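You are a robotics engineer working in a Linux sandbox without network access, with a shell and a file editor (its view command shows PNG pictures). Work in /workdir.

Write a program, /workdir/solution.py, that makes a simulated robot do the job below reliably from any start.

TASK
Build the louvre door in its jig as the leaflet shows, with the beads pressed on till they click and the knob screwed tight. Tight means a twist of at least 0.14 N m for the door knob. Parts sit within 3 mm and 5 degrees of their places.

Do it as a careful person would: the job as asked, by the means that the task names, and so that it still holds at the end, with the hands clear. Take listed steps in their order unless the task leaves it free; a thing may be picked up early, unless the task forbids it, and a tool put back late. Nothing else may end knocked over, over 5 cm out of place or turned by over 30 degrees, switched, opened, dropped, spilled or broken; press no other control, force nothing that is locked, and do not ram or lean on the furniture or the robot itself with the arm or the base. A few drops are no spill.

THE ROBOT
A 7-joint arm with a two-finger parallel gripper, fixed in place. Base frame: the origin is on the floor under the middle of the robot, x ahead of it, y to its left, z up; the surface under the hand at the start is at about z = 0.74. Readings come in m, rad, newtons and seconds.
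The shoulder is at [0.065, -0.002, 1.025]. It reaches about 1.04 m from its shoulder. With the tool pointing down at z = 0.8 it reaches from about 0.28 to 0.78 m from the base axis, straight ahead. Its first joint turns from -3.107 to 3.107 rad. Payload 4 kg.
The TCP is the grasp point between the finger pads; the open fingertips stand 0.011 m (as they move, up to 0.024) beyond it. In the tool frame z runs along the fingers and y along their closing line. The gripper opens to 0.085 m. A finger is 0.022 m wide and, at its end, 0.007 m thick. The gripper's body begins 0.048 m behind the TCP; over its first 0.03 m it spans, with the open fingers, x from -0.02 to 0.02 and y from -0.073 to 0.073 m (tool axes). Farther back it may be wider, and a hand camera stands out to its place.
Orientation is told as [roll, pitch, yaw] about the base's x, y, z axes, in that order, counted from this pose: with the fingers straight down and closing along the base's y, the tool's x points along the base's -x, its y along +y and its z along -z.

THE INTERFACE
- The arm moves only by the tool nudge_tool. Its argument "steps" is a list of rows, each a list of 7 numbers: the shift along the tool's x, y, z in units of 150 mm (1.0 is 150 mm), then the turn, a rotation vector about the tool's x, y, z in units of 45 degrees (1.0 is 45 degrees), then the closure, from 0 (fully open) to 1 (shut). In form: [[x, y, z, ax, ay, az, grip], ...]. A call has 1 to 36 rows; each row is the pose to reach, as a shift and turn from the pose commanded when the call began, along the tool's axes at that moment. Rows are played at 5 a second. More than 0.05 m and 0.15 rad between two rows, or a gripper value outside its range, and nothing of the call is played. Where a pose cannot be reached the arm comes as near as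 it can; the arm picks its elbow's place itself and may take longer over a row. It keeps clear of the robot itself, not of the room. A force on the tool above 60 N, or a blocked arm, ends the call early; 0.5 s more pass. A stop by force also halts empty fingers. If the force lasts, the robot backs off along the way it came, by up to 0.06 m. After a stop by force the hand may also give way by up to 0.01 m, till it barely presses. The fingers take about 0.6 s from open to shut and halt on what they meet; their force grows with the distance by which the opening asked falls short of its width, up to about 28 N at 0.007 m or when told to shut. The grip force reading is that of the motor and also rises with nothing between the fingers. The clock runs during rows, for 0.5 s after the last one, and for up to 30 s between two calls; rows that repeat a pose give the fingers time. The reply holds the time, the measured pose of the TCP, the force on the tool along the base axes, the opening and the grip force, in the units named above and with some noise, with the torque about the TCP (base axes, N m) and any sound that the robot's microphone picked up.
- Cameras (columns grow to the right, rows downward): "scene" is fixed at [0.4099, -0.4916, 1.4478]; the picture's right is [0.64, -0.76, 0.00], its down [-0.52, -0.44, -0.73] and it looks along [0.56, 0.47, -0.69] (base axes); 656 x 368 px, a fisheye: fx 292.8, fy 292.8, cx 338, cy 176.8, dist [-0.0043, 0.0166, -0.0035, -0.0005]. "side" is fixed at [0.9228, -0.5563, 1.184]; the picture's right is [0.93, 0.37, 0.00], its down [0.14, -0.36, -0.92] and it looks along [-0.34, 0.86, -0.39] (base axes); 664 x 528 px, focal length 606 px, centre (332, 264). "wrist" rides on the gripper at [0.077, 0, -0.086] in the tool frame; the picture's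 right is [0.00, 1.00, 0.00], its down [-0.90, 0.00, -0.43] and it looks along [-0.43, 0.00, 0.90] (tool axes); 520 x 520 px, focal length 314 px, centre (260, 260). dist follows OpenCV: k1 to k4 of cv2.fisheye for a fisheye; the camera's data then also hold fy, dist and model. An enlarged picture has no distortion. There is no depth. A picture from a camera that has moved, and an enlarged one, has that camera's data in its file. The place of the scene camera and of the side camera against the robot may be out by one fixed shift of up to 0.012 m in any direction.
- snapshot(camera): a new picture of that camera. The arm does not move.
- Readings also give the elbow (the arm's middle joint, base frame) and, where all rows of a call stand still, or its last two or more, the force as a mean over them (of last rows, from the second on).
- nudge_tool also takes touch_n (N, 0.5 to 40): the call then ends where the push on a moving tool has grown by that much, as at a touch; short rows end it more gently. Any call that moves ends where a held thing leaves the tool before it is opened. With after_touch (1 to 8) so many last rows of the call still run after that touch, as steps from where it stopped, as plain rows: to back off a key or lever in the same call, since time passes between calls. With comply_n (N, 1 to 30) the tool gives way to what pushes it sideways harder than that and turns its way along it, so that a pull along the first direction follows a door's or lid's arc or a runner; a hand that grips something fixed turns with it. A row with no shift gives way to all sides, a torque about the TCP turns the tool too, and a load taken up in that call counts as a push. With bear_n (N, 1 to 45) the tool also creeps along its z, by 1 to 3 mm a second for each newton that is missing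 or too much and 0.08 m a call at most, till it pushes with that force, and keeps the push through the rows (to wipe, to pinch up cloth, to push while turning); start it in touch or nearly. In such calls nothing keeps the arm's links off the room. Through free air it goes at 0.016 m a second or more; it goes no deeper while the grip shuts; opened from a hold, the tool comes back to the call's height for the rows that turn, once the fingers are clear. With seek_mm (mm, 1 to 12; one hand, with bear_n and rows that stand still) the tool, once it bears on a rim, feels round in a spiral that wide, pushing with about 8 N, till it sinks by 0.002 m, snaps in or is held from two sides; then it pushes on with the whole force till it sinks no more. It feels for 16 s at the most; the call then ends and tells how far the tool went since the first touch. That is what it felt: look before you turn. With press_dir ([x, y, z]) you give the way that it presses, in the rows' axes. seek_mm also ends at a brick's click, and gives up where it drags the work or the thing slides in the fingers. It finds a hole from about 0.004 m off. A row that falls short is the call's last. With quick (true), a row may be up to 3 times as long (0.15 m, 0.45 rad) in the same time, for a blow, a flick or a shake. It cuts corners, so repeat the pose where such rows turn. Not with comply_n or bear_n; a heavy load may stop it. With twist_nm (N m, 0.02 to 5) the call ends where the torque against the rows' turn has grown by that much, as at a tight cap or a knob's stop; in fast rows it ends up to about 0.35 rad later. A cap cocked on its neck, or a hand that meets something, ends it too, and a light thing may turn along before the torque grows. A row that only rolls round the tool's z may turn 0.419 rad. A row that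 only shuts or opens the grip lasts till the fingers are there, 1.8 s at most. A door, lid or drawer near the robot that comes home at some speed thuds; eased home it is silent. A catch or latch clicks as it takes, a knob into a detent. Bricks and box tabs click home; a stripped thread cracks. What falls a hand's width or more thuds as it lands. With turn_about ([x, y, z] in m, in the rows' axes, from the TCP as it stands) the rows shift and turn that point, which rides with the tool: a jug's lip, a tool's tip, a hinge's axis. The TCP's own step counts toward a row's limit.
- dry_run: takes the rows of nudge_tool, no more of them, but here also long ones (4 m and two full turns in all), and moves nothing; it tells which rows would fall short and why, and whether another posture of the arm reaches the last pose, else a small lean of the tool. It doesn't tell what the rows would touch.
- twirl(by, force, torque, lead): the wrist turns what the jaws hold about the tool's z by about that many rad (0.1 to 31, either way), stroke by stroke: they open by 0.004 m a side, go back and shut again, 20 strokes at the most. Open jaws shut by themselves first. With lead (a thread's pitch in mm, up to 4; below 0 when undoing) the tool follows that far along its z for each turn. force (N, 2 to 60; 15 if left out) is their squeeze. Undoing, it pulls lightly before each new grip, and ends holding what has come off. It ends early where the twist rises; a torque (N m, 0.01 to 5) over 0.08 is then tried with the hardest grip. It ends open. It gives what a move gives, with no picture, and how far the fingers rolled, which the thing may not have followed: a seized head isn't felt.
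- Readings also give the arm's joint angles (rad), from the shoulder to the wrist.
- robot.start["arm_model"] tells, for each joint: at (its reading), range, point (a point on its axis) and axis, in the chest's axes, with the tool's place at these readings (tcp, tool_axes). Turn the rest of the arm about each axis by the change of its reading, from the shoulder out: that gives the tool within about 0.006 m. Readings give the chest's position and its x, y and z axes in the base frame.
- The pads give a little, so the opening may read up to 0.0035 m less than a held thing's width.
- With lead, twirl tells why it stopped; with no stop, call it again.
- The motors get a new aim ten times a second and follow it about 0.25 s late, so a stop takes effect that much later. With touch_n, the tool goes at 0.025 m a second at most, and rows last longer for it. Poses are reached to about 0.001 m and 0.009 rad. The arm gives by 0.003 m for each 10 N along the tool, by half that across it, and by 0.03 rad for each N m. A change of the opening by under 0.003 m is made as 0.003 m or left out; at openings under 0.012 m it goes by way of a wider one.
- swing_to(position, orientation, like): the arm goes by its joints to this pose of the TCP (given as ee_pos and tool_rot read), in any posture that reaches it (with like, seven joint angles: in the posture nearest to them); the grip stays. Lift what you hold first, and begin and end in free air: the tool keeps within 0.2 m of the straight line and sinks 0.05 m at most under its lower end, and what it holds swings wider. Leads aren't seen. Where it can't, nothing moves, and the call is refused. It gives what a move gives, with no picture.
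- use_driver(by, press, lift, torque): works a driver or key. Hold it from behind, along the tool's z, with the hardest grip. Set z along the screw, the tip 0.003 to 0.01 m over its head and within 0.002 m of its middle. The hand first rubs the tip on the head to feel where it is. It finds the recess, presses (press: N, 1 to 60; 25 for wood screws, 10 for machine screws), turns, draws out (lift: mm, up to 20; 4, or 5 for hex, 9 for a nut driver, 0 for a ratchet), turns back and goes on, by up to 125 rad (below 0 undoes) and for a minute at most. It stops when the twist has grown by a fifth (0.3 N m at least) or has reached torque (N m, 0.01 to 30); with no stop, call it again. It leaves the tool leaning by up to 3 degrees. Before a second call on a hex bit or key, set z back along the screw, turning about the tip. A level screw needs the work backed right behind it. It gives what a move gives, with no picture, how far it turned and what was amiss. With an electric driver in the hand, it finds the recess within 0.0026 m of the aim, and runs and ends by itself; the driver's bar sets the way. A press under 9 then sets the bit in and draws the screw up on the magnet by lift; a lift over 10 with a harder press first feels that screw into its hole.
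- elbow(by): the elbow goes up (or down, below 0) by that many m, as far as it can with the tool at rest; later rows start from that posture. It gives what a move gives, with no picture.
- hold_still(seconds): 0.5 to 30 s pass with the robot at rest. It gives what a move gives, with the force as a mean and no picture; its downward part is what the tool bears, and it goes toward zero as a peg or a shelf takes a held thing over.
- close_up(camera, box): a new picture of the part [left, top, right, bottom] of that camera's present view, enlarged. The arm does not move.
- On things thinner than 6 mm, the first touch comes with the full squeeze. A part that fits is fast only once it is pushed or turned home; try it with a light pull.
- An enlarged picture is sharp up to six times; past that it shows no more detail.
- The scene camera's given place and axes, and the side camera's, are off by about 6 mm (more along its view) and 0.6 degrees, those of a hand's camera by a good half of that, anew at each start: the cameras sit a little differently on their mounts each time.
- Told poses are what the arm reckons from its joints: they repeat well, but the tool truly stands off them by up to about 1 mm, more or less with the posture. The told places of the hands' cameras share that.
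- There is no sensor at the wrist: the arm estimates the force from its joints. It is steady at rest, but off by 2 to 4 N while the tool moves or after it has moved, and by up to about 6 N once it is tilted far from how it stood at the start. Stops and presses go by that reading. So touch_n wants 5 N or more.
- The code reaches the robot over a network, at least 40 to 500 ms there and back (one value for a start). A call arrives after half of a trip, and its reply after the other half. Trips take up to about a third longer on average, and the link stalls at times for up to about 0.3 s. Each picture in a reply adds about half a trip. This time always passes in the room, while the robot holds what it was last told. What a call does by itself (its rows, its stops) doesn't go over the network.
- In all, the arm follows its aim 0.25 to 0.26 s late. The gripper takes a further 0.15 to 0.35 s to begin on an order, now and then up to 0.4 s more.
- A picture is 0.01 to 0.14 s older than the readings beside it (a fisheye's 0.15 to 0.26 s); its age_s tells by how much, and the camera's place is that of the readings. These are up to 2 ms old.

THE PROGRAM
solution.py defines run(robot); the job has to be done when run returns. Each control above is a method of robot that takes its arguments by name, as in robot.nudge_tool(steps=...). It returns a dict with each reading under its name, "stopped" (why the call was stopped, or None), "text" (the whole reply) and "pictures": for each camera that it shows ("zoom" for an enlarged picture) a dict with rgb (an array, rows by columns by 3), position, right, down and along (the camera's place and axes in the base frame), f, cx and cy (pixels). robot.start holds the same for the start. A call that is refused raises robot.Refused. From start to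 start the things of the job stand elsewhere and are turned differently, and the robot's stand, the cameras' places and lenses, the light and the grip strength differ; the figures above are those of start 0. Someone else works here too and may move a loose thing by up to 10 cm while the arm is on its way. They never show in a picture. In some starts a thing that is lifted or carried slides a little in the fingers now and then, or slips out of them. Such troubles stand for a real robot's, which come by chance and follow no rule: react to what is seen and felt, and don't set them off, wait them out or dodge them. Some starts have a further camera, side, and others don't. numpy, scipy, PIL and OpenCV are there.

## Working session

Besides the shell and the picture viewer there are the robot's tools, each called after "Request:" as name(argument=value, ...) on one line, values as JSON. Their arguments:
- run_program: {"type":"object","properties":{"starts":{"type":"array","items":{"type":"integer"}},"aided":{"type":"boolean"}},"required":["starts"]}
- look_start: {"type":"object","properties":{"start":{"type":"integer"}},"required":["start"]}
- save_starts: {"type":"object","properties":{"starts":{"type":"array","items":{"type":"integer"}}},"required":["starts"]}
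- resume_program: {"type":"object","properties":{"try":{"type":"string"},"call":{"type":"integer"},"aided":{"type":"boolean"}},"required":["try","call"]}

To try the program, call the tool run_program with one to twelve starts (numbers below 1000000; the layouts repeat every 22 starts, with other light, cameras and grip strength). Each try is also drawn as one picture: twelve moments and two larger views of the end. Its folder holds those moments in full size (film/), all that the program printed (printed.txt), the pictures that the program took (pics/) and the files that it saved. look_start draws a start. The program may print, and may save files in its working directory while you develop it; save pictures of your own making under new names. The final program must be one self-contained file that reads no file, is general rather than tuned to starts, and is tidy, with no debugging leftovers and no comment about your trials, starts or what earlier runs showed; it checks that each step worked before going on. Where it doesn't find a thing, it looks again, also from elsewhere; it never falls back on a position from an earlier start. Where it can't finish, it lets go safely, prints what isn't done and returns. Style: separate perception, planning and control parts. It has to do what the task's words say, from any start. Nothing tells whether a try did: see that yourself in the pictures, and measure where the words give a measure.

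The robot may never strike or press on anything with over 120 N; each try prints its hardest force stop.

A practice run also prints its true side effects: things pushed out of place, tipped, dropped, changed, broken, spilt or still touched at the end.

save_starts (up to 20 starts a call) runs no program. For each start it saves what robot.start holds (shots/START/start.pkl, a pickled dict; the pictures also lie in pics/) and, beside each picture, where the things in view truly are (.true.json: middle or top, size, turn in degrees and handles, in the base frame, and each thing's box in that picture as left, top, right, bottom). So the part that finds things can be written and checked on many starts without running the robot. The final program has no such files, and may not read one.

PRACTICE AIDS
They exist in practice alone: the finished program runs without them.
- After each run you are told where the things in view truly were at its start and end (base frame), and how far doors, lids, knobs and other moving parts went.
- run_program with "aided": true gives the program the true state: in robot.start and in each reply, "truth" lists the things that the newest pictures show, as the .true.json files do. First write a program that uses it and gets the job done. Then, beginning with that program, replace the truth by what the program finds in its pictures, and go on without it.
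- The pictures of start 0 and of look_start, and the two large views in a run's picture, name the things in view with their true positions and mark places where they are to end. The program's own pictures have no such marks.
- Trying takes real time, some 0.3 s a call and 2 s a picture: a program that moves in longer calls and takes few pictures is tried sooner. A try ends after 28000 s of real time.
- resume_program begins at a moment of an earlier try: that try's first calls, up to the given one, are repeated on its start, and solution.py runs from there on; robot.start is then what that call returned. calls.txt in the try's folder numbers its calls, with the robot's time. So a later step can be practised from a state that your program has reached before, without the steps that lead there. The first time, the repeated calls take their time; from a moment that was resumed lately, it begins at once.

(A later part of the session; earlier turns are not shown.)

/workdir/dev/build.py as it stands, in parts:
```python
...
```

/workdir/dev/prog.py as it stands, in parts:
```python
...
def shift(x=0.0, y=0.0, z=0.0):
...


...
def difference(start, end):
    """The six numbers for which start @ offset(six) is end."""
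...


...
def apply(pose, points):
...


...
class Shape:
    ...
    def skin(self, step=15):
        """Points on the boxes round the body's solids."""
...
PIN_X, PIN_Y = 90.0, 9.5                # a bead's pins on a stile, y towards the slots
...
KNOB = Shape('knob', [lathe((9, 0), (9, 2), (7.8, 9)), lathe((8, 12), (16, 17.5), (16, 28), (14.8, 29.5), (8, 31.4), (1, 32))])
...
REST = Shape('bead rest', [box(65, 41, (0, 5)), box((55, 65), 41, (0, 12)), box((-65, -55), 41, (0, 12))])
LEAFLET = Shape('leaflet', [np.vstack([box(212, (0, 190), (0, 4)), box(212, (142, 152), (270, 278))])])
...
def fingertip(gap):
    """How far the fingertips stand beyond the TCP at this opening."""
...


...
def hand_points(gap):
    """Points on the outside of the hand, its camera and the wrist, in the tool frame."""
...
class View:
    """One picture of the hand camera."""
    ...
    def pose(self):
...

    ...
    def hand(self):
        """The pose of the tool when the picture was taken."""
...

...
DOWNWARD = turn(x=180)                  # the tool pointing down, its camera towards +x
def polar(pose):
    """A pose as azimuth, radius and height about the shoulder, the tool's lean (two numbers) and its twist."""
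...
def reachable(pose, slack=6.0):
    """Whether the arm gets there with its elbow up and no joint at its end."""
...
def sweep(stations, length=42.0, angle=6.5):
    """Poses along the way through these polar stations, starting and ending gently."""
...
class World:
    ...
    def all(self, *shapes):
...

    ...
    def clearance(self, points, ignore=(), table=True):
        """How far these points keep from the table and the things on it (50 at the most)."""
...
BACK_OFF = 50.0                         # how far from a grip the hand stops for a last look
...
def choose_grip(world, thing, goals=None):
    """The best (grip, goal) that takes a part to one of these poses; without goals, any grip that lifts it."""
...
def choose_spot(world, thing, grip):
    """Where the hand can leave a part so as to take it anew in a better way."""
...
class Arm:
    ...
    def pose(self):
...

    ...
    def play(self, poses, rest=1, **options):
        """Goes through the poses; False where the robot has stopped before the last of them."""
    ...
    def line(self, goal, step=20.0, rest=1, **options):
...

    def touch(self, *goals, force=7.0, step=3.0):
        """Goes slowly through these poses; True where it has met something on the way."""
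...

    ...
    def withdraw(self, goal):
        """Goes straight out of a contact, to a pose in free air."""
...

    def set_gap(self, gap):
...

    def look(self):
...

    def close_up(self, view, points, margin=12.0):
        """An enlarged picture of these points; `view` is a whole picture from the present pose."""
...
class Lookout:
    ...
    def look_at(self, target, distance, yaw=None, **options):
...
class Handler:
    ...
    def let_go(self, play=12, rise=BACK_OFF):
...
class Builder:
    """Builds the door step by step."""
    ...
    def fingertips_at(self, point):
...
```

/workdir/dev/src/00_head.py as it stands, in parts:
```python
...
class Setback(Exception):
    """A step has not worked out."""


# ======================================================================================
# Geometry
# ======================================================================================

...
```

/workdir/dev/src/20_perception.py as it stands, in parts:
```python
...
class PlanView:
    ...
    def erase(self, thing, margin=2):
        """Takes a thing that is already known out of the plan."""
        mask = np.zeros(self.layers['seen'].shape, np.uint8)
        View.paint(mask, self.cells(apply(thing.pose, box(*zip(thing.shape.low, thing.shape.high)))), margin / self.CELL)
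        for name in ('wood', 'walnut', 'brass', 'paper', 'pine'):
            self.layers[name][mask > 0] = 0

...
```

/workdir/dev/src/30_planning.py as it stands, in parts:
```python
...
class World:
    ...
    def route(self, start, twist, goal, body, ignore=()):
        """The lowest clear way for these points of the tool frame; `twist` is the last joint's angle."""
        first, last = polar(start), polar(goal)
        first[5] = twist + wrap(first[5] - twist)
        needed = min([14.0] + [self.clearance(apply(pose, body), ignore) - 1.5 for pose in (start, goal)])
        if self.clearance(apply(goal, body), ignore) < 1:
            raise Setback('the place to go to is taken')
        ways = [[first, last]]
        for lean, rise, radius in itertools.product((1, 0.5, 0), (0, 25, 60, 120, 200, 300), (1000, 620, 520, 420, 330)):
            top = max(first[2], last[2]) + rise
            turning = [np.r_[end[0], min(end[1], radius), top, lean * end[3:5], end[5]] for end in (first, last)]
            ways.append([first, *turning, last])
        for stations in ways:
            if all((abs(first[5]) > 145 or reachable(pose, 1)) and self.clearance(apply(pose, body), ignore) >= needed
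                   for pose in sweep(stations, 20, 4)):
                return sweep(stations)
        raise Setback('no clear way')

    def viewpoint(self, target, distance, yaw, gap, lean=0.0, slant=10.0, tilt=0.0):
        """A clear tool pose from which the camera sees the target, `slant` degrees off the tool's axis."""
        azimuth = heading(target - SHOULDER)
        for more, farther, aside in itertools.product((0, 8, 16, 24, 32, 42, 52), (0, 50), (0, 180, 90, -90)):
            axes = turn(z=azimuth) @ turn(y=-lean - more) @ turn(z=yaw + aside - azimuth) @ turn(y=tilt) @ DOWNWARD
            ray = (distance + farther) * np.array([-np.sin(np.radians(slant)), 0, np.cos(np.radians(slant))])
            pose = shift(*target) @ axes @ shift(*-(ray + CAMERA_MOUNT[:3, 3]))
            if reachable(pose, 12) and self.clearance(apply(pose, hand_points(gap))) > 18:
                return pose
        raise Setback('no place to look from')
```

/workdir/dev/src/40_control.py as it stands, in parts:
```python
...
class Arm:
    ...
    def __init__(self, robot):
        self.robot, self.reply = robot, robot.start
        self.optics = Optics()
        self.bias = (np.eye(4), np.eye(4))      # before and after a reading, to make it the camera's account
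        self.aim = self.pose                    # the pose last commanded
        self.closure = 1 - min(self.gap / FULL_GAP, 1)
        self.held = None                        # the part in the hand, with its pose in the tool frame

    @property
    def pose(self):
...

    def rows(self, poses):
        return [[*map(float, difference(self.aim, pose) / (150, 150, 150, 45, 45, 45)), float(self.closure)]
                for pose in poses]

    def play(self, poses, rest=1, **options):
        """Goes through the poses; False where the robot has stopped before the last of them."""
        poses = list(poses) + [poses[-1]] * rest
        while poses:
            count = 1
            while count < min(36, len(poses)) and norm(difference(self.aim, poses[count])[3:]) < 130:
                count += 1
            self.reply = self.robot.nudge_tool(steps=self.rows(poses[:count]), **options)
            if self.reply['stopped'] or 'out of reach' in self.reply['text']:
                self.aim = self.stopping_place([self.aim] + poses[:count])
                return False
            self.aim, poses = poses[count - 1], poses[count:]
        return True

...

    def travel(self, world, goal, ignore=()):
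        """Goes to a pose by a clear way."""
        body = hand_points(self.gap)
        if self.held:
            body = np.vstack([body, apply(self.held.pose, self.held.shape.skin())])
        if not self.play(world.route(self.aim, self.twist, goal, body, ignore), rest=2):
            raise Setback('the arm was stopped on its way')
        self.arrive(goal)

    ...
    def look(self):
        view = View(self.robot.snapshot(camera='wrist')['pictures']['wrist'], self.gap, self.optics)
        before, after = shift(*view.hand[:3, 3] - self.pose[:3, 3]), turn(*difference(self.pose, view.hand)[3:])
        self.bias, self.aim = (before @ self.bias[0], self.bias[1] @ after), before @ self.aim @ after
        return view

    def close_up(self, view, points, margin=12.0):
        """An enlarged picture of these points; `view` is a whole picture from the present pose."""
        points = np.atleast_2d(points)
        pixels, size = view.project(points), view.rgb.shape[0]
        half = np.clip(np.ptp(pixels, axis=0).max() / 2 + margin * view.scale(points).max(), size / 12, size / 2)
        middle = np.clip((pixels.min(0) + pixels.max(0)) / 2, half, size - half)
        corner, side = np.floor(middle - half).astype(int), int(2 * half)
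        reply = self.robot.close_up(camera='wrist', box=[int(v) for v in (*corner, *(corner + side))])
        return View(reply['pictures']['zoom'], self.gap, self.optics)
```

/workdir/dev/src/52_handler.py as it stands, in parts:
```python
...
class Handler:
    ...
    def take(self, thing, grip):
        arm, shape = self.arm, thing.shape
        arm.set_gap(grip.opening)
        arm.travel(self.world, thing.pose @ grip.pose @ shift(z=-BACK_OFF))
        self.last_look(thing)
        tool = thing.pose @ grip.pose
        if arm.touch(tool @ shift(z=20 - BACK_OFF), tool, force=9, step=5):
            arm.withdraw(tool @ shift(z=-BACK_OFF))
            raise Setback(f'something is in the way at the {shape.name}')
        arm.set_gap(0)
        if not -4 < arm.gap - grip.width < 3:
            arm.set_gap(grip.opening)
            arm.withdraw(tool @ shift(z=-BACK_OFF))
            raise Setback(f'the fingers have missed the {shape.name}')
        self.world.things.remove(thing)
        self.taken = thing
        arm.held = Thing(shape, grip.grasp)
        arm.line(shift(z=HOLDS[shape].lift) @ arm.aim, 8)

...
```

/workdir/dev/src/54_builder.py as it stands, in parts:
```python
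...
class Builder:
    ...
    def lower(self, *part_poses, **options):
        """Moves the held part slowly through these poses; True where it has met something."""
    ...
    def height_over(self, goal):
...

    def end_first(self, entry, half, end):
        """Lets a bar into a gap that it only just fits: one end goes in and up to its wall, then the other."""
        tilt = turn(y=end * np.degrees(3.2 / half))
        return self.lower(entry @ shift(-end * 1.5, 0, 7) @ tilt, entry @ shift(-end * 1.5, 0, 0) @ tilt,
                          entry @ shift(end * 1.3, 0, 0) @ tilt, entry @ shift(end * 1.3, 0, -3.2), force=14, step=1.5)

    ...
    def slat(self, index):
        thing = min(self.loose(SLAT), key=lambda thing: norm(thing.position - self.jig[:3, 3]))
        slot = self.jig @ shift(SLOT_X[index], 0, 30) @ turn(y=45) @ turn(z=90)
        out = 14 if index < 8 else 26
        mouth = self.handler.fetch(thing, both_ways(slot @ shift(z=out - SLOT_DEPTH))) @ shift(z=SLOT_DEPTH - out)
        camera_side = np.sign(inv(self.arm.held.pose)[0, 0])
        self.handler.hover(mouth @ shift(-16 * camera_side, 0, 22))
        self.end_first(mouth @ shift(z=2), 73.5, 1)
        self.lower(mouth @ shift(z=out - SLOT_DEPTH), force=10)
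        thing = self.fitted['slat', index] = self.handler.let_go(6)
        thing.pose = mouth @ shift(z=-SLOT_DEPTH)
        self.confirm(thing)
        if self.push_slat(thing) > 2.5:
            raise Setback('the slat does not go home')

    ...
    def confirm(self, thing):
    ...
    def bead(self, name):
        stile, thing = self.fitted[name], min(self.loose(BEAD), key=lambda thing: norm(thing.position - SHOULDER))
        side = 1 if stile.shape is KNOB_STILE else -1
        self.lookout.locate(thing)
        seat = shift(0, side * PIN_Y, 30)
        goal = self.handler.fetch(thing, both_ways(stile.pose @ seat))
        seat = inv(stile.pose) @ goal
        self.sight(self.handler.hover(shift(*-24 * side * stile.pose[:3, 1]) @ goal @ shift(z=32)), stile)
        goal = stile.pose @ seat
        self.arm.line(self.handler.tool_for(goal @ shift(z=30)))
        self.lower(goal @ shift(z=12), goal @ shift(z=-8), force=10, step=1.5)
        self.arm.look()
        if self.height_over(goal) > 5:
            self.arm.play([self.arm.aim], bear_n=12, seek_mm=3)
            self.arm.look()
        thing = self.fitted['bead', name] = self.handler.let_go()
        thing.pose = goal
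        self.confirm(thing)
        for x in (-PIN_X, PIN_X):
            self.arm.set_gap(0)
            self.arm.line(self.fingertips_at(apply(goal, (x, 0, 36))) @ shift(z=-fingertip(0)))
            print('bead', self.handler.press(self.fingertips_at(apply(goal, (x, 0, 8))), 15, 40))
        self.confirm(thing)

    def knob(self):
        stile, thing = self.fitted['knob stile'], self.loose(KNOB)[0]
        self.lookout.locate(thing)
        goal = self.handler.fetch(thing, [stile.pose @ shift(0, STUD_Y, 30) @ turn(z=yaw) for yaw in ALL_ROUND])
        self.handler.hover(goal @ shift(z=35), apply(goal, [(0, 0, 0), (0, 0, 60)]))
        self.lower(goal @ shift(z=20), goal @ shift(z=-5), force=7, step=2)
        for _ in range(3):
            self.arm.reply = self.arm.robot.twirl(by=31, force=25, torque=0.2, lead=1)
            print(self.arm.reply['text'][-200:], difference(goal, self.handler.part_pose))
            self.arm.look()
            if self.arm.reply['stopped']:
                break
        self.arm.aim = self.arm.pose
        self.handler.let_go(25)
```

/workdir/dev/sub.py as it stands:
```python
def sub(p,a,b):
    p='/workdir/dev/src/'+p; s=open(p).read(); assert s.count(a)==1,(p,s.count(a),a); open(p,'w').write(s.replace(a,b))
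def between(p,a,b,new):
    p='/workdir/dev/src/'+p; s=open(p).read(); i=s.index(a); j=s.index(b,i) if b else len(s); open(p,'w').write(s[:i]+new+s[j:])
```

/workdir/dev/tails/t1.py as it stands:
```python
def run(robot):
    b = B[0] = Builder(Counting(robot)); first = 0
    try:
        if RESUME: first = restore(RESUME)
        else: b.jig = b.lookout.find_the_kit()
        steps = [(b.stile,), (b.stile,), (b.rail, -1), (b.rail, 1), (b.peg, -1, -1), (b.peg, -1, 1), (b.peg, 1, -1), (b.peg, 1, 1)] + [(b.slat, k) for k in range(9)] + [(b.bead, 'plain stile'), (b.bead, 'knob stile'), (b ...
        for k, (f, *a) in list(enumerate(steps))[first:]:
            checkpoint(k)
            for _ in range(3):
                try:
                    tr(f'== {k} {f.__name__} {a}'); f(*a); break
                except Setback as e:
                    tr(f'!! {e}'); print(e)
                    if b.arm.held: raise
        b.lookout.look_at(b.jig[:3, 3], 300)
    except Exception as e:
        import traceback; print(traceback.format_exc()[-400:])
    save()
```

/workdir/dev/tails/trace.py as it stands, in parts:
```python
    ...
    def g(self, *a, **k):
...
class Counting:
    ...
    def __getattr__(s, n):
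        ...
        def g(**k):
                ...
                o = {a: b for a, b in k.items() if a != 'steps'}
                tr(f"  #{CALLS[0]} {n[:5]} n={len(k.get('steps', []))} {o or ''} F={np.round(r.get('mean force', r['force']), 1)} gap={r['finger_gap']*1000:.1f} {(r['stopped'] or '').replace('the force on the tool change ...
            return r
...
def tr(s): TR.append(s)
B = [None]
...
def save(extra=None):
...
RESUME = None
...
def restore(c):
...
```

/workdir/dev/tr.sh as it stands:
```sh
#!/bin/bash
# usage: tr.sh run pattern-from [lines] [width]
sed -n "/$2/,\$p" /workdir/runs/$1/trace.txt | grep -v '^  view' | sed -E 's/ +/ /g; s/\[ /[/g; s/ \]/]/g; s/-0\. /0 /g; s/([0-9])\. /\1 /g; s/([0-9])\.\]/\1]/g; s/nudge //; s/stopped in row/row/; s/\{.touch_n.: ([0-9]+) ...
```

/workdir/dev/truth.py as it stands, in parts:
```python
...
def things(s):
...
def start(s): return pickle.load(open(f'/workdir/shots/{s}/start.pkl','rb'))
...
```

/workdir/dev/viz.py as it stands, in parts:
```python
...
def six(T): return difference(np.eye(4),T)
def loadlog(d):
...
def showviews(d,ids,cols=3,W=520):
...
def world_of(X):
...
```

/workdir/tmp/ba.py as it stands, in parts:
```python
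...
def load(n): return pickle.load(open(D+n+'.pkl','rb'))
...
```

```bash
cd /workdir && python3 - <<'E'
import sys; sys.path.insert(0,'dev')
from sub import *
f='20_perception.py'
sub(f,"        for name in ('wood', 'walnut', 'brass', 'paper', 'pine'):\n","        for name in ('wood', 'brass', 'paper', 'pine') + (() if thing.shape is REST else ('walnut',)):\n")
f='52_handler.py'
sub(f,"if arm.touch(tool @ shift(z=20 - BACK_OFF), tool, force=9, step=5):","if arm.touch(tool @ shift(z=20 - BACK_OFF), tool, force=9, step=5) or difference(tool, arm.pose)[2] < -2.5:")
f='54_builder.py'
sub(f,"def end_first(self, entry, half, end):","def end_first(self, entry, half, end, dip=3.2):")
sub(f,"np.degrees(3.2 / half)","np.degrees(dip / half)")
sub(f,"entry @ shift(end * 1.3, 0, -3.2)","entry @ shift(end * 1.3, 0, -dip)")
sub(f,"self.end_first(mouth @ shift(z=2), 73.5, 1)","self.end_first(mouth @ shift(z=0.5), 73.5, 1, dip=5)")
sub(f,"            print(self.arm.reply['text'][-200:], difference(goal, self.handler.part_pose))\n            self.arm.look()\n","")
p='/workdir/dev/tails/trace.py'; s=open(p).read()
s=s.replace("if l.split(':')[0] not in r)[:260]","if l.split(':')[0] not in KNOWN)[:260]")
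s=s.replace("TR = []\n","TR = []\nKNOWN = ('clock', 'ee_pos', 'tool_rot', 'force', 'moment', 'finger_gap', 'gripper_force', 'joint angles', 'elbow', 'chest position', 'chest axes', 'mean force', 'stopped')\n")
open(p,'w').write(s)
p='/workdir/dev/tails/t1.py'; s=open(p).read()
s=s.replace("        b.lookout.look_at(b.jig[:3, 3], 300)\n","""        b.lookout.look_at(b.jig[:3, 3], 300)
        for y in (-88, 88):
            b.lookout.look_at(apply(b.jig, (0, y, 40)), 170)
            r = robot.close_up(camera='wrist', box=[200, 110, 320, 230])
            for t in r.get('truth', ()):
                if 'bead' in str(t) or 'door knob' in str(t): tr(f'TRUTH {t}')
""")
open(p,'w').write(s)
E
python3 dev/build.py log trace resume:019_start1:17 t1
```

```text
resume at call 333
built 1494 lines
```

Request:
resume_program(try="019_start1", call=333, aided=true)

```text
start 1: the program ran to its end; ended at 947 s after 77 calls; force stops 0; side effects: ld knob is still touched; picture: runs/020_start1/film.png
truly, at the start (base frame, m): knob stile middle [0.487, 0.099, 0.761], turned -4.0 degrees; plain stile middle [0.508, 0.179, 0.755], turned -2.0 degrees; door rail middle [0.664, -0.518, 0.755], turned -173.0 degrees; door rail middle [0.521, 0.35, 0.755], turned -84.0 degrees; walnut peg middle [0.587, 0.278, 0.767], turned 180.0 degrees; walnut peg middle [0.587, 0.242, 0.767], turned 180.0 degrees; walnut peg middle [0.623, 0.278, 0.767], turned 180.0 degrees; walnut peg middle [0.623, 0.242, 0.767], turned 180.0 degrees; louvre slat middle [0.39, -0.391, 0.77], turned -90.0 degrees; louvre slat middle [0.39, -0.417, 0.77], turned -90.0 degrees; louvre slat middle [0.39, -0.443, 0.77], turned -90.0 degrees; louvre slat middle [0.39, -0.469, 0.77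], turned -90.0 degrees; louvre slat middle [0.39, -0.495, 0.77], turned -90.0 degrees; louvre slat middle [0.39, -0.521, 0.77], turned -90.0 degrees; louvre slat middle [0.39, -0.547, 0.77], turned -90.0 degrees; louvre slat middle [0.39, -0.573, 0.77], turned -90.0 degrees
truly, at the end (base frame, m): knob stile middle [0.397, -0.15, 0.773], turned -90.0 degrees; plain stile middle [0.573, -0.15, 0.767], turned -90.0 degrees; door rail middle [0.486, -0.298, 0.767], turned -90.0 degrees; door rail middle [0.486, -0.003, 0.767], turned -90.0 degrees; walnut peg middle [0.573, -0.003, 0.773], turned 135.0 degrees; walnut peg middle [0.397, -0.003, 0.773], turned 135.0 degrees; walnut peg middle [0.573, -0.297, 0.773], turned 90.0 degrees; walnut peg middle [0.397, -0.297, 0.773], turned 91.0 degrees; louvre slat middle [0.485, -0.043, 0.768], turned -90.0 degrees; louvre slat middle [0.485, -0.069, 0.768], turned -90.0 degrees; louvre slat middle [0.485, -0.095, 0.768], turned -90.0 degrees; louvre slat middle [0.485, -0.121, 0.768], turned -90.0 degrees; louvre slat middle [0.485, -0.147, 0.768], turned -90.0 degrees; louvre slat middle [0.484, -0.173, 0.768], turned -90.0 degrees; louvre slat middle [0.485, -0.199, 0.768], turned -90.0 degrees; louvre slat middle [0.485, -0.225, 0.768], turned -90.0 degrees
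bead 0.2808349495405764
bead 0.021036062786947696
bead 0.40056770457749735
bead 0.23343079039295844
no clear way
r(shift(z=25) @ spot))
    ~~~~~~~~~~~~~~~^^^^^^^^^^^^^^^^^^^^^^^^^^^^^^^^^^^^^^^^^^^^^^^
  File "solution.py", line 993, in travel
    if not self.play(world.route(self.aim, self.twist, goal, body, ignore), rest=2):
                     ~~~~~~~~~~~^^^^^^^^^^^^^^^^^^^^^^^^^^^^^^^^^^^^^^^^^^
  File "solution.py", line 781, in route
    raise Setback('no clear way')
<run_path>.Setback: no clear way
```

```bash
cd /workdir && dev/tr.sh 020_start1 '== 17' 95 230 | grep -v "sup=0.[0-5]" | awk '/fit|TOUCH|==|!!|sound|click|part=|seek/' 
```

```text
== 17 bead ['plain stile']
 fit0 bead v[1, 2] d=[1.46 0.03 -0.02 0.01 0 0.55] sup=0.96/0.00 n=281
 fit1 bead v[1, 2] d=[-1.45 -2.19 0 -0.01 0 0.48] sup=0.65/0.00 n=276
 fit2 bead v[1, 2] d=[0.92 2.06 0.03 0.04 0 0.54] sup=0.63/0.00 n=269
 fit3 bead v[1, 2] d=[1.92 -2.33 0.02 -0.03 0 0.44] sup=0.61/0.00 n=276
 fit4 bead v[3] d=[0.14 -0.13 -0.12 0 -0.01 -0] sup=0.96/0.00 n=138
 #345 n=5 F=[0.9 2.1 -4.4] gap=24.0 joints allow a turn about the tool's z of: [2.618, -4.014] | err=[0.5 -0.5 -0.2 0 0.2 0.2] part=[345.5 20.4 29.7]
 #346 n=14 F=[0.7 1.2 -1.3] gap=24.0 joints allow a turn about the tool's z of: [2.443, -4.887] | err=[-0.3 -0.4 -0.2 0 0.1 0.2] part=[0.6 103.3 62.4]
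 fit5 bead v[4] d=[0.23 0.1 0.4 -0.02 0 0.19] sup=0.96/0.00 n=107
 fit6 plain stile v[4] d=[-1.02 0.15 0 0 0 0.03] sup=0.87/0.95 n=92
 #348 n=3 F=[1.7 0.5 -2.2] gap=24.0 joints allow a turn about the tool's z of: [2.618, -5.061] | err=[0.4 -0.7 0.6 0 0.2 0] part=[0.3 79.6 59.6]
 #349 n=27 T10 F=[-0.2 2.6 -1] gap=24.0 row 24: TOUCH' joints allow a turn about the tool's z of: [2.618, -5.061] / stopped in row 24: the force on the tool changed by as much as was asked; the commanded pose now lies on the row's
 fit7 bead v[6] d=[-1.02 -0.49 0.66 0 -0.01 -0.02] sup=0.94/0.00 n=140
 #357 n=20 T40 F=[-0.6 2.8 3.1] gap=0.0 row 20: TOUCH' joints allow a turn about the tool's z of: [2.618, -4.887] / stopped in row 20: the force on the tool changed by as much as was asked; the commanded pose now lies on the row's
 #363 n=20 T40 F=[0.6 1.6 3.3] gap=0.0 row 19: TOUCH' joints allow a turn about the tool's z of: [2.443, -5.411] / stopped in row 19: the force on the tool changed by as much as was asked; the commanded pose now lies on the row's 
 fit8 bead v[7] d=[-0.01 -0.68 0.64 0 -0.07 -0] sup=0.97/0.00 n=148
== 18 bead ['knob stile']
 fit9 bead v[9, 10] d=[-1.57 0.13 -0.01 0.02 0 -0.1] sup=0.96/0.00 n=280
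 fit10 bead v[9, 10] d=[1.16 -1.95 0 0 0 -0.03] sup=0.93/0.00 n=275
 fit12 bead v[9, 10] d=[-1.53 -2.16 0 0 0 -0.02] sup=0.91/0.00 n=275
 fit13 bead v[11] d=[0.22 -0.12 0.03 0 0 0.07] sup=0.97/0.00 n=156
 #381 n=5 F=[0.9 0.8 -3.1] gap=24.0 joints allow a turn about the tool's z of: [2.443, -4.014] | err=[0.3 0 -0.2 0 0.1 0.1] part=[345.2 73.6 29.9]
 #382 n=15 F=[-0.2 1.2 -3.1] gap=24.0 joints allow a turn about the tool's z of: [3.142, -5.585] | err=[0.3 0.1 1.8 -0.1 0.2 -0.1] part=[0.5 -103.1 59.6]
 #383 n=3 F=[0 1.7 -2.9] gap=24.0 joints allow a turn about the tool's z of: [3.142, -5.585] | err=[0.2 -0.2 -0.1 -0.1 0.2 -0.1] part=[0.4 -102.9 61.5]
 fit14 bead v[12] d=[0.25 -0.12 -1.36 -0.01 -0.87 0.18] sup=0.96/0.00 n=147
 fit15 knob stile v[12] d=[-0.48 0.64 0 0 0 0.05] sup=0.81/0.88 n=86
 #385 n=3 F=[1.6 1.5 -1.9] gap=24.0 joints allow a turn about the tool's z of: [2.967, -5.411] | err=[-0.5 0.9 -0.5 0.3 0 0.2] part=[-0.8 -79.3 59.8]
 #386 n=27 T10 F=[0.6 1.3 1] gap=24.0 row 24: TOUCH' joints allow a turn about the tool's z of: [2.967, -5.411] / stopped in row 24: the force on the tool changed by as much as was asked; the commanded pose now lies on the row's l
 fit16 bead v[14] d=[1.55 -0.26 -0.04 0 -0.08 -0.09] sup=0.86/0.00 n=156
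 #394 n=20 T40 F=[-0.6 0.3 -0.8] gap=0.0 row 18: TOUCH' joints allow a turn about the tool's z of: [3.142, -5.061] / heard: snap / stopped in row 18: the force on the tool changed by as much as was asked; the commanded pose now li
 #399 n=20 T40 F=[-1.4 1.3 -0.6] gap=0.0 row 17: TOUCH' joints allow a turn about the tool's z of: [2.793, -5.585] / stopped in row 17: the force on the tool changed by as much as was asked; the commanded pose now lies on the row'
 fit17 bead v[15] d=[0 -0.49 -0.23 0 -0.03 0.01] sup=0.86/0.00 n=145
== 19 knob []
 fit18 knob v[16] d=[-3.27 -2.73 0 0 0 3.04] sup=0.89/0.00 n=26
 fit19 knob v[16] d=[-7.3 -2.72 0 0 0 -2.48] sup=0.89/0.00 n=26
 fit20 knob v[16] d=[-3.3 -6.72 0 0 0 -2.57] sup=0.89/0.00 n=26
 fit21 knob v[16] d=[0.73 -2.73 0 0 0 2.78] sup=0.89/0.00 n=26
 fit22 knob v[16] d=[-3.3 1.28 0 0 0 -2.94] sup=0.89/0.00 n=26
 fit23 knob v[17, 18] d=[-0.11 0.04 -0.13 0 -0.02 -0] sup=0.88/0.00 n=180
 #410 n=5 F=[-0.7 0.4 -3.8] gap=31.7 joints allow a turn about the tool's z of: [3.491, -2.618] | err=[-0.6 0 -0.2 0 -0.1 -0] part=[262.3 296.7 17.4]
!! no clear way
```

```bash
cd /workdir && python3 - <<'E'
p='/workdir/dev/tails/trace.py'; s=open(p).read()
s=s.replace("if l.split(':')[0] not in KNOWN)[:260]","if l.split(':')[0] not in KNOWN and not l.startswith(('joints allow', 'stopped')))[:260]")
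open(p,'w').write(s)
E
sed -i -E "s/joints allow a turn about the tool's z of: \[[^]]*\]( \/ )?//; s/(\/ )?stopped in row [0-9]+: the force on[^|]*//" runs/020_start1/trace.txt; dev/tr.sh 020_start1 '#348' 22 200;  dev/tr.sh 020_start1 '#385' 18 200; python3 -c "
import sys; sys.path.insert(0,'dev')
from viz import *
showviews('020_start1',[5,6,7,13,14,15],3,520)"
```

```text
 #348 n=3 F=[1.7 0.5 -2.2] gap=24.0 | err=[0.4 -0.7 0.6 0 0.2 0] part=[0.3 79.6 59.6]
 #349 n=27 T10 F=[-0.2 2.6 -1] gap=24.0 row 24: TOUCH' | err=[0.9 -0.3 -8.7 0 0.2 0] part=[0.7 79.2 30.9]
 #351 n=4 F=[0.2 2.4 -1.6] gap=35.5 | err=[0.9 -0.3 0 0 0.2 0]
 #352 n=7 F=[-0.2 1.1 -3.1] gap=35.5 | err=[0.3 -0.3 0.5 0 0.2 0]
 fit7 bead v[6] d=[-1.02 -0.49 0.66 0 -0.01 -0.02] sup=0.94/0.00 n=140
 #354 n=4 F=[0 1 -3.1] gap=0.0 | err=[0.2 -0.1 -0.4 0 0.1 0]
 #355 n=5 F=[-0.1 0.2 -2.6] gap=0.0 | err=[0.4 0.1 -0.2 0 0.1 -0.1]
 #356 n=4 F=[-0.1 0.2 -2.6] gap=0.0 | err=[0.3 0.1 -0.1 0 0.1 -0.1]
 #357 n=20 T40 F=[-0.6 2.8 3.1] gap=0.0 row 20: TOUCH' | err=[1.3 -0.5 -25.3 0.4 -0.2 -0.1]
 #358 n=5 F=[0.1 1.6 -3] gap=0.0 | err=[1.4 -0.3 1.1 0.4 -0.2 -0.1]
 #359 n=3 F=[0.3 2.2 -2.8] gap=0.0 | err=[0.2 -0.5 0.3 0.1 0.2 -0.1]
 #360 n=4 F=[0.3 2.2 -2.8] gap=0.0 | err=[0 -0.3 0.2 0.1 0.1 -0.1]
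 #361 n=11 F=[1.6 0.9 -1.4] gap=0.0 | err=[-0.8 -0.2 0.4 0.1 0.1 -0.1]
 #362 n=4 F=[1.6 1 -1.4] gap=0.0 | err=[-0.6 -0.3 0.5 0.1 0.1 -0.1]
 #363 n=20 T40 F=[0.6 1.6 3.3] gap=0.0 row 19: TOUCH' | err=[-0.7 -1 -25 -0.2 0 -0.1]
 #364 n=5 F=[2.9 1 -2.1] gap=0.0 | err=[-0.3 0 1.4 -0.2 -0.2 -0.1]
 #365 n=3 F=[2.7 1.6 -2.3] gap=0.0 | err=[0.3 -0.4 0.5 0.2 0.2 -0.1]
 fit8 bead v[7] d=[-0.01 -0.68 0.64 0 -0.07 -0] sup=0.97/0.00 n=148
== 18 bead ['knob stile']
 #367 n=15 F=[0.5 1.1 -2.3] gap=0.0 | err=[0 -0.5 -1 -0.1 0 0]
 #368 n=3 F=[0.6 0.9 -2.7] gap=0.0 | err=[-0.3 0.5 -0.1 -0.1 0 0]
 #370 n=21 F=[1.2 2 -2.6] gap=0.0 
 #385 n=3 F=[1.6 1.5 -1.9] gap=24.0 | err=[-0.5 0.9 -0.5 0.3 0 0.2] part=[-0.8 -79.3 59.8]
 #386 n=27 T10 F=[0.6 1.3 1] gap=24.0 row 24: TOUCH' | err=[0.3 -0.1 -8.4 -0.2 -0.4 0.1] part=[-0.4 -78.4 29.5]
 #388 n=4 F=[0.5 1.1 -0.8] gap=35.5 | err=[0.1 0.1 0.2 0.2 -0.1 0.1]
 #389 n=7 F=[-0.5 -0.2 -1.8] gap=35.5 | err=[0 -0.3 0.4 0.2 -0.1 0.1]
 fit16 bead v[14] d=[1.55 -0.26 -0.04 0 -0.08 -0.09] sup=0.86/0.00 n=156
 #391 n=4 F=[-0.4 -0.3 -2] gap=0.0 | err=[0 -0.1 0.4 0.2 -0.1 0.1]
 #392 n=7 F=[0.3 0.9 -1.8] gap=0.0 | err=[0.2 0.5 0.8 0.1 -0.1 0.1]
 #393 n=4 F=[0.3 0.9 -1.7] gap=0.0 | err=[0 0.5 0.6 0.2 -0.1 0.1]
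 #394 n=20 T40 F=[-0.6 0.3 -0.8] gap=0.0 row 18: TOUCH' heard: snap | err=[0.1 1 -25.4 0.1 -0.2 0.2]
 #395 n=5 F=[0.2 0.5 -3.9] gap=0.0 | err=[0 1 0.4 0.2 -0.1 0.1]
 #396 n=4 F=[0.1 0.4 -4] gap=0.0 | err=[-0.1 0.7 0.5 0.1 -0.1 0]
 #397 n=10 F=[-0.6 0.6 -1.8] gap=0.0 | err=[0 0.2 0.3 0.1 -0.1 0]
 #398 n=4 F=[-0.6 0.6 -1.8] gap=0.0 | err=[0.2 0.2 0.4 0.1 -0.1 0]
 #399 n=20 T40 F=[-1.4 1.3 -0.6] gap=0.0 row 17: TOUCH' | err=[-0.3 0.4 -25.2 0.2 -0.5 0]
 #400 n=5 F=[0.4 1.6 -2.3] gap=0.0 | err=[0 -0.5 0.6 -0.1 -0.1 0.1]
 fit17 bead v[15] d=[0 -0.49 -0.23 0 -0.03 0.01] sup=0.86/0.00 n=145
== 19 knob []
 #402 n=19 F=[-0.7 0.9 -2] gap=0.0 | err=[0.2 0.3 -0.6 -0.1 -0.1 0.2]
```

View /workdir/tmp/a.png

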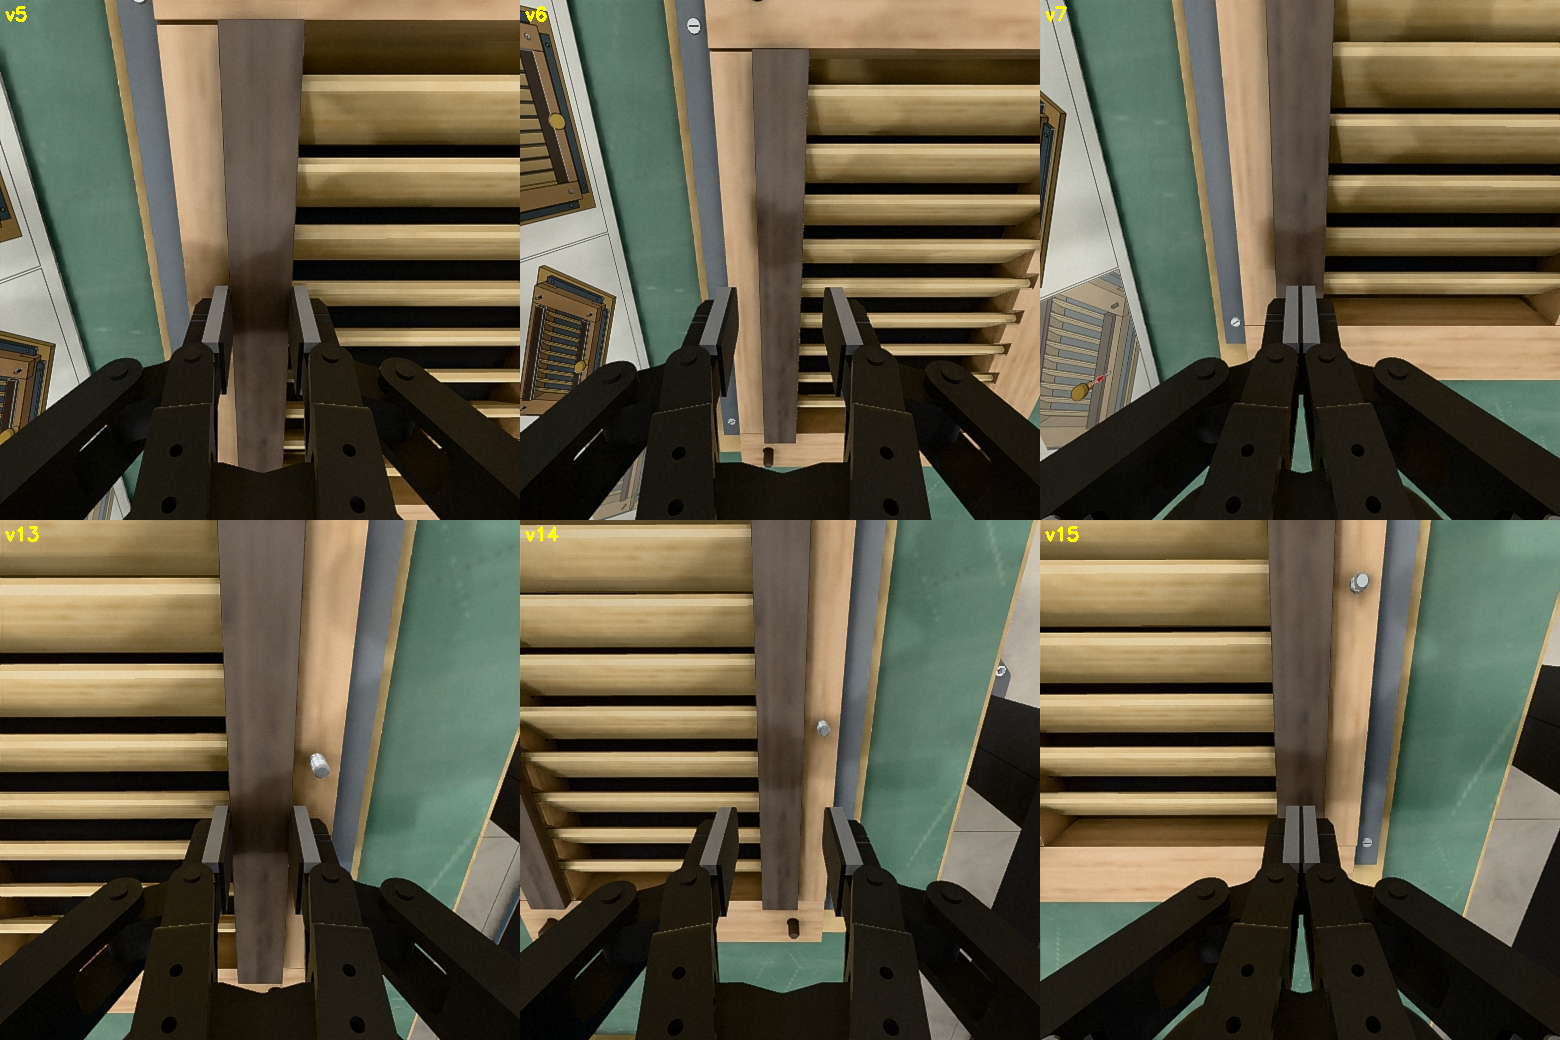

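```bash
cd /workdir && grep -n "heard" runs/020_start1/trace.txt | cut -c1-200; grep -rn "heard" runs/019_start*/trace.txt | cut -c1-200 | head; ls runs/020_start1 runs/020_start1/pics | head -20; sed -n '/#35[0-9]/p' runs/020_start1/trace.txt | cut -c1-160
```

```text
80:  #394 nudge n=20 {'touch_n': 40} F=[-0.6  0.3 -0.8] gap=0.0 stopped in row 18: TOUCH' heard: snap | err=[  0.1   1.  -25.4   0.1  -0.2   0.2]
runs/020_start1:
calls.txt
ckpt.pkl
film
film.png
log.pkl
pics
printed.txt
solution.py
trace.txt

runs/020_start1/pics:
384_wrist.json
384_wrist.png
386_wrist.json
386_wrist.png
388_wrist.json
388_wrist.png
391_wrist.json
391_wrist.png
  #351 nudge n=4  F=[ 0.2  2.4 -1.6] gap=35.5   | err=[ 0.9 -0.3  0.  -0.   0.2  0. ]
  #352 nudge n=7  F=[-0.2  1.1 -3.1] gap=35.5   | err=[ 0.3 -0.3  0.5 -0.   0.2  0. ]
  #354 nudge n=4  F=[-0.   1.  -3.1] gap=0.0   | err=[ 0.2 -0.1 -0.4 -0.   0.1  0. ]
  #355 nudge n=5  F=[-0.1  0.2 -2.6] gap=0.0   | err=[ 0.4  0.1 -0.2 -0.   0.1 -0.1]
  #356 nudge n=4  F=[-0.1  0.2 -2.6] gap=0.0   | err=[ 0.3  0.1 -0.1 -0.   0.1 -0.1]
  #357 nudge n=20 {'touch_n': 40} F=[-0.6  2.8  3.1] gap=0.0 stopped in row 20: TOUCH' | err=[  1.3  -0.5 -25.3   0.4  -0.2  -0.1]
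  #358 nudge n=5  F=[ 0.1  1.6 -3. ] gap=0.0   | err=[ 1.4 -0.3  1.1  0.4 -0.2 -0.1]
  #359 nudge n=3  F=[ 0.3  2.2 -2.8] gap=0.0   | err=[ 0.2 -0.5  0.3  0.1  0.2 -0.1]
```

```bash
cd /workdir && sed -n '349,356p' runs/020_start1/calls.txt; cat > dev/tails/x1.py <<'E'
def run(robot):
    b = B[0] = Builder(Counting(robot)); restore(RESUME); a = b.arm; a.aim = a.pose; a.closure = 1 - a.gap / 85
    goal = b.fitted['plain stile'].pose @ shift(0, -PIN_Y, 30)
    print({k: v for k, v in robot.start.items() if k not in ('text', 'pictures', 'truth')}.keys())
    for x, f in ((0, 20), (0, 40), (-90, 40), (90, 40)):
        a.set_gap(0)
        a.line(b.fingertips_at(apply(goal, (x, 0, 36))) @ shift(z=-fingertip(0)))
        tr(f'press {x} {f}')
        T = b.fingertips_at(apply(goal, (x, 0, 8))) @ shift(z=-fingertip(0))
        a.touch(T @ shift(z=-10), T @ shift(z=5), force=7)
        a.play([a.aim] * 12, bear_n=f + 5)
        if 'heard' in a.reply['text']: print(a.reply.keys(), a.reply['text'][-300:])
        a.aim = a.pose
        a.withdraw(T @ shift(z=-25))
        r = robot.snapshot(camera='wrist'); tr(str([l for l in r['text'].splitlines() if 'heard' in l]))
    save()
E
python3 dev/build.py log trace resume:019_start1:17 x1
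```

```text
349 813.5 s nudge_tool
350 813.8 s snapshot
351 816.0 s nudge_tool
352 818.2 s nudge_tool
353 818.6 s snapshot
354 820.8 s nudge_tool
355 822.6 s nudge_tool
356 824.3 s nudge_tool
resume at call 333
built 1487 lines
```

Request:
resume_program(try="020_start1", call=353, aided=true)

```text
start 1: the program ran to its end; ended at 882 s after 29 calls; force stops 0; side effects: none; picture: runs/021_start1/film.png
truly, at the start (base frame, m): knob stile middle [0.487, 0.099, 0.761], turned -4.0 degrees; plain stile middle [0.508, 0.179, 0.755], turned -2.0 degrees; door rail middle [0.664, -0.518, 0.755], turned -173.0 degrees; door rail middle [0.521, 0.35, 0.755], turned -84.0 degrees; walnut peg middle [0.587, 0.278, 0.767], turned 180.0 degrees; walnut peg middle [0.587, 0.242, 0.767], turned 180.0 degrees; walnut peg middle [0.623, 0.278, 0.767], turned 180.0 degrees; walnut peg middle [0.623, 0.242, 0.767], turned 180.0 degrees; louvre slat middle [0.39, -0.391, 0.77], turned -90.0 degrees; louvre slat middle [0.39, -0.417, 0.77], turned -90.0 degrees; louvre slat middle [0.39, -0.443, 0.77], turned -90.0 degrees; louvre slat middle [0.39, -0.469, 0.77], turned -90.0 degrees; louvre slat middle [0.39, -0.495, 0.77], turned -90.0 degrees; louvre slat middle [0.39, -0.521, 0.77], turned -90.0 degrees; louvre slat middle [0.39, -0.547, 0.77], turned -90.0 degrees; louvre slat middle [0.39, -0.573, 0.77], turned -90.0 degrees
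truly, at the end (base frame, m): knob stile middle [0.397, -0.15, 0.773], turned -90.0 degrees; plain stile middle [0.573, -0.15, 0.767], turned -90.0 degrees; door rail middle [0.486, -0.298, 0.767], turned -90.0 degrees; door rail middle [0.486, -0.003, 0.767], turned -90.0 degrees; walnut peg middle [0.397, -0.003, 0.773], turned 135.0 degrees; walnut peg middle [0.573, -0.297, 0.773], turned 91.0 degrees; walnut peg middle [0.397, -0.297, 0.773], turned 92.0 degrees; louvre slat middle [0.485, -0.043, 0.768], turned -90.0 degrees; louvre slat middle [0.485, -0.069, 0.768], turned -90.0 degrees; louvre slat middle [0.485, -0.095, 0.768], turned -90.0 degrees; louvre slat middle [0.485, -0.121, 0.768], turned -90.0 degrees; louvre slat middle [0.485, -0.147, 0.768], turned -90.0 degrees; louvre slat middle [0.484, -0.173, 0.768], turned -90.0 degrees; louvre slat middle [0.485, -0.199, 0.768], turned -90.0 degrees; louvre slat middle [0.485, -0.225, 0.768], turned -90.0 degrees; louvre slat middle [0.485, -0.251, 0.768], turned -90.0 degrees
dict_keys(['stopped', 'clock', 'ee_pos', 'tool_rot', 'force', 'moment', 'finger_gap', 'gripper_force', 'joint angles', 'elbow', 'chest position', 'chest axes', 'taken', 'arm_model'])
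dict_keys(['stopped', 'text', 'clock', 'ee_pos', 'tool_rot', 'force', 'mean force', 'moment', 'finger_gap', 'gripper_force', 'joint angles', 'elbow', "joints allow a turn about the tool's z of", 'chest position', 'chest axes', 'heard', 'truth', 'pictures']) force: 33.1
joint angles: [-0.145, 0.764, 0.251, 1.539, -0.227, 0.864, -1.096]
elbow: [0.348, -0.0481, 1.328]
joints allow a turn about the tool's z of: [2.618, -5.061]
chest position: [-0.0008, 0.0001, 1.0248]
chest axes: [[1.0, 0.0, 0.0007], [0.0, 1.0, -0.0002], [-0.0007, 0.0002, 1.0]]
heard: snap
```

```bash
cd /workdir && grep -E "press|bear|heard" runs/021_start1/trace.txt | cut -c1-220
```

```text
press 0 20
  #337 nudge n=13 {'bear_n': 25} F=[-7.6  3.4 22.1] gap=0.0  heard: snap | err=[ 0.2 -0.1  1.2  0.2 -0.  -0.1]
press 0 40
  #343 nudge n=13 {'bear_n': 45} F=[-13.6   5.   37.3] gap=0.0   | err=[ 0.4 -0.1  0.2  0.4 -0.  -0.1]
press -90 40
  #349 nudge n=13 {'bear_n': 45} F=[-13.3   0.9  37.6] gap=0.0   | err=[-0.3 -0.4  0.2  0.4 -0.1  0.1]
press 90 40
  #355 nudge n=13 {'bear_n': 45} F=[-12.5   8.3  36.9] gap=0.0   | err=[-0.3 -0.3  0.2  0.3  0.  -0.2]
```

```bash
cd /workdir && cat > tmp/k1.py <<'E'
import sys; sys.path.insert(0,'dev')
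from viz import *
C=[c for c in pickle.load(open('runs/020_start1/ckpt.pkl','rb')) if c['step']==19][0]
V,X=loadlog('020_start1'); w=world_of(C); w.table=C['table']; w.clutter=C['clutter']; J=C['jig']
k=w.all(KNOB)[0]; k.pose=X['fits'][23][4]
print(k.position,polar(k.pose@DOWNWARD), six(w.all(LEAFLET)[0].pose))
t=time.time(); g,_=choose_grip(w,k); print(time.time()-t)
T=shift(z=30)@k.pose@g.pose; print('tool',polar(T))
spot=choose_spot(w,k,g); w.things.remove(k); G=shift(z=25)@spot@g.pose; print('goal',polar(G))
body=np.vstack([hand_points(32),apply(g.grasp,KNOB.skin())])
print(w.clearance(apply(T,body)),w.clearance(apply(G,body)))
first,last=polar(T),polar(G)
for lean,rise,radius in itertools.product((1,.5,0),(0,60,120),(1000,620,420)):
    top=max(first[2],last[2])+rise
    st=[first,*[np.r_[e[0],min(e[1],radius),top,lean*e[3:5],e[5]] for e in (first,last)],last]
    P=sweep(st,20,4); r=[reachable(p,1) for p in P]; c=[w.clearance(apply(p,body)) for p in P]
    print(lean,rise,radius,len(P),'unreach',[i for i,x in enumerate(r) if not x][:3],'clear',round(min(c),1),int(np.argmin(c)))
E
python3 tmp/k1.py
```

```text
[ 781.82 -414.09  739.87] [-29.84 832.17 739.87   0.01  -0.02   9.01] [ 676.   -112.    740.     -0.     -0.    -90.44]
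0.20209193229675293
tool [-30.04 824.74 810.47   7.24 -18.66  21.2 ]
goal [ 33.85 640.18 805.47   4.21 -19.57  12.15]
9.174696244558078 24.864473930059944
1 0 1000 45 unreach [] clear -68.6 24
1 0 620 48 unreach [] clear -9.9 27
1 0 420 57 unreach [] clear -11.8 31
1 60 1000 51 unreach [1, 2, 3] clear -62.3 26
1 60 620 51 unreach [] clear 2.9 1
1 60 420 58 unreach [] clear 1.9 1
1 120 1000 57 unreach [1, 2, 3] clear -43.8 26
1 120 620 55 unreach [] clear 3.8 1
1 120 420 60 unreach [] clear 2.8 1
0.5 0 1000 49 unreach [0, 1, 2] clear -68.7 25
0.5 0 620 50 unreach [] clear -13.3 26
0.5 0 420 57 unreach [] clear -14.1 31
0.5 60 1000 51 unreach [0, 1, 2] clear -62.1 24
0.5 60 620 51 unreach [] clear 1.7 1
0.5 60 420 58 unreach [] clear 1.2 1
0.5 120 1000 57 unreach [0, 1, 2] clear -44.5 28
0.5 120 620 55 unreach [] clear 2.7 1
0.5 120 420 60 unreach [] clear 2.2 1
0 0 1000 54 unreach [0, 1, 2] clear -68.0 28
0 0 620 52 unreach [] clear -33.2 26
0 0 420 57 unreach [] clear -14.9 31
0 60 1000 54 unreach [0, 1, 2] clear -62.6 26
0 60 620 53 unreach [] clear -5.5 27
0 60 420 58 unreach [] clear 0.6 1
0 120 1000 57 unreach [0, 1, 2] clear -45.1 27
0 120 620 55 unreach [] clear 1.7 1
0 120 420 60 unreach [] clear 1.6 1
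```

```bash
cd /workdir && python3 - <<'E'
import sys; sys.path.insert(0,'dev')
from sub import *
f='30_planning.py'
between(f,"        needed = min([14.0]","    def viewpoint","""        room = [self.clearance(apply(pose, body), ignore) for pose in (start, goal)]
        if room[1] < 1:
            raise Setback('the place to go to is taken')
        ways = [[first, last]]
        for lean, rise, radius in itertools.product((1, 0.5, 0), (0, 25, 60, 120, 200, 300), (1000, 620, 520, 420, 330)):
            top = max(first[2], last[2]) + rise
            turning = [np.r_[end[0], min(end[1], radius), top, lean * end[3:5], end[5]] for end in (first, last)]
            ways.append([first, *turning, last])
        for margin, stations in itertools.product((14, 6, 2), ways):
            needed = min(margin, min(room) - 1.5)
            if all((abs(first[5]) > 145 or reachable(pose, 1)) and self.clearance(apply(pose, body), ignore) >= needed
                   for pose in sweep(stations, 20, 4)):
                return sweep(stations)
        raise Setback('no clear way')

""")
f='40_control.py'
sub(f,"        self.held = None                        # the part in the hand, with its pose in the tool frame\n","""        self.held = None                        # the part in the hand, with its pose in the tool frame
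        self.heard = ''                         # the sounds since this was last cleared
""")
sub(f,"""    def rows(self, poses):""","""    def call(self, control, **arguments):
        reply = getattr(self.robot, control)(**arguments)
        self.heard += str(reply.get('heard', ''))
        if 'ee_pos' in reply:
            self.reply = reply
        if self.held and self.gap < 2.5:
            self.aim = self.pose
            raise Dropped(f'the {self.held.shape.name} has slipped out of the fingers')
        return reply

    def rows(self, poses):""")
sub(f,"self.reply = self.robot.nudge_tool(steps=self.rows(poses[:count]), **options)","self.call('nudge_tool', steps=self.rows(poses[:count]), **options)")
sub(f,"View(self.robot.snapshot(camera='wrist')['pictures']['wrist']","View(self.call('snapshot', camera='wrist')['pictures']['wrist']")
sub(f,"reply = self.robot.close_up(camera='wrist', box","reply = self.call('close_up', camera='wrist', box")
sub(f,"""    def travel(self""","""    def bear(self, force, seconds=2.4):
        \"\"\"Pushes along the tool's z with this force; begins in touch.\"\"\"
        self.play([self.aim] * int(5 * seconds), bear_n=force)
        self.aim = self.pose

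    def travel(self""")
sub('00_head.py','''    """A step has not worked out."""
''','''    """A step has not worked out."""


class Dropped(Setback):
    """The part has left the hand."""
''')
f='54_builder.py'
between(f,"        self.lower(goal @ shift(z=12), goal @ shift(z=-8), force=10, step=1.5)","    def knob","""        self.arm.heard = ''
        self.lower(goal @ shift(z=12), goal @ shift(z=-8), force=10, step=1.5)
        if self.height_over(goal) > 4:
            self.arm.play([self.arm.aim], bear_n=12, seek_mm=3)
        thing = self.fitted['bead', name] = self.handler.let_go()
        thing.pose = goal
        self.confirm(thing)
        self.arm.set_gap(0)
        for x, force in ((0, 30), (0, 45), (-PIN_X, 45), (PIN_X, 45)):
            if 'snap' in self.arm.heard:
                return
            tool = self.fingertips_at(apply(goal, (x, 0, 8))) @ shift(z=-fingertip(0))
            self.arm.line(tool @ shift(z=-25))
            self.arm.touch(tool @ shift(z=-10), tool @ shift(z=6))
            self.arm.bear(force)
            self.arm.withdraw(tool @ shift(z=-25))
        if 'snap' not in self.arm.heard:
            raise Setback('the bead has not clicked')

""")
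sub(f,"self.arm.reply = self.arm.robot.twirl(by=31","self.arm.call('twirl', by=31")
p='/workdir/dev/tails/t1.py'; s=open(p).read()
s=s.replace("""                except Setback as e:
                    tr(f'!! {e}'); print(e)
""","""                except Dropped as e:
                    tr(f'!! {e}'); print(k, e); P = b.handler.part_pose; b.arm.held = None; b.arm.look()
                    b.arm.line(shift(z=30) @ b.arm.aim); b.lookout.look_at(np.r_[P[:2, 3], 760], 300); break
                except Setback as e:
                    tr(f'!! {e}'); print(k, e)
""").replace("print(traceback.format_exc()[-400:])","tr(traceback.format_exc()); print('END', repr(e))")
open(p,'w').write(s)
E
python3 dev/build.py log trace t1; python3 - <<'E'
import pickle,glob
d=pickle.load(open('/workdir/shots/0/start.pkl','rb')); print(d.keys())
E
head -c 600 runs/021_start1/calls.txt | tail -c 100; grep -c . runs/021_start1/trace.txt
```

```text
built 1520 lines
dict_keys(['stopped', 'text', 'clock', 'ee_pos', 'tool_rot', 'force', 'moment', 'finger_gap', 'gripper_force', 'joint angles', 'elbow', 'chest position', 'chest axes', 'pictures', 'arm_model'])
 s snapshot
27 56.6 s nudge_tool
28 56.9 s snapshot
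29 68.5 s nudge_tool
30 70.0 s nudge_tool
31 70.33
```

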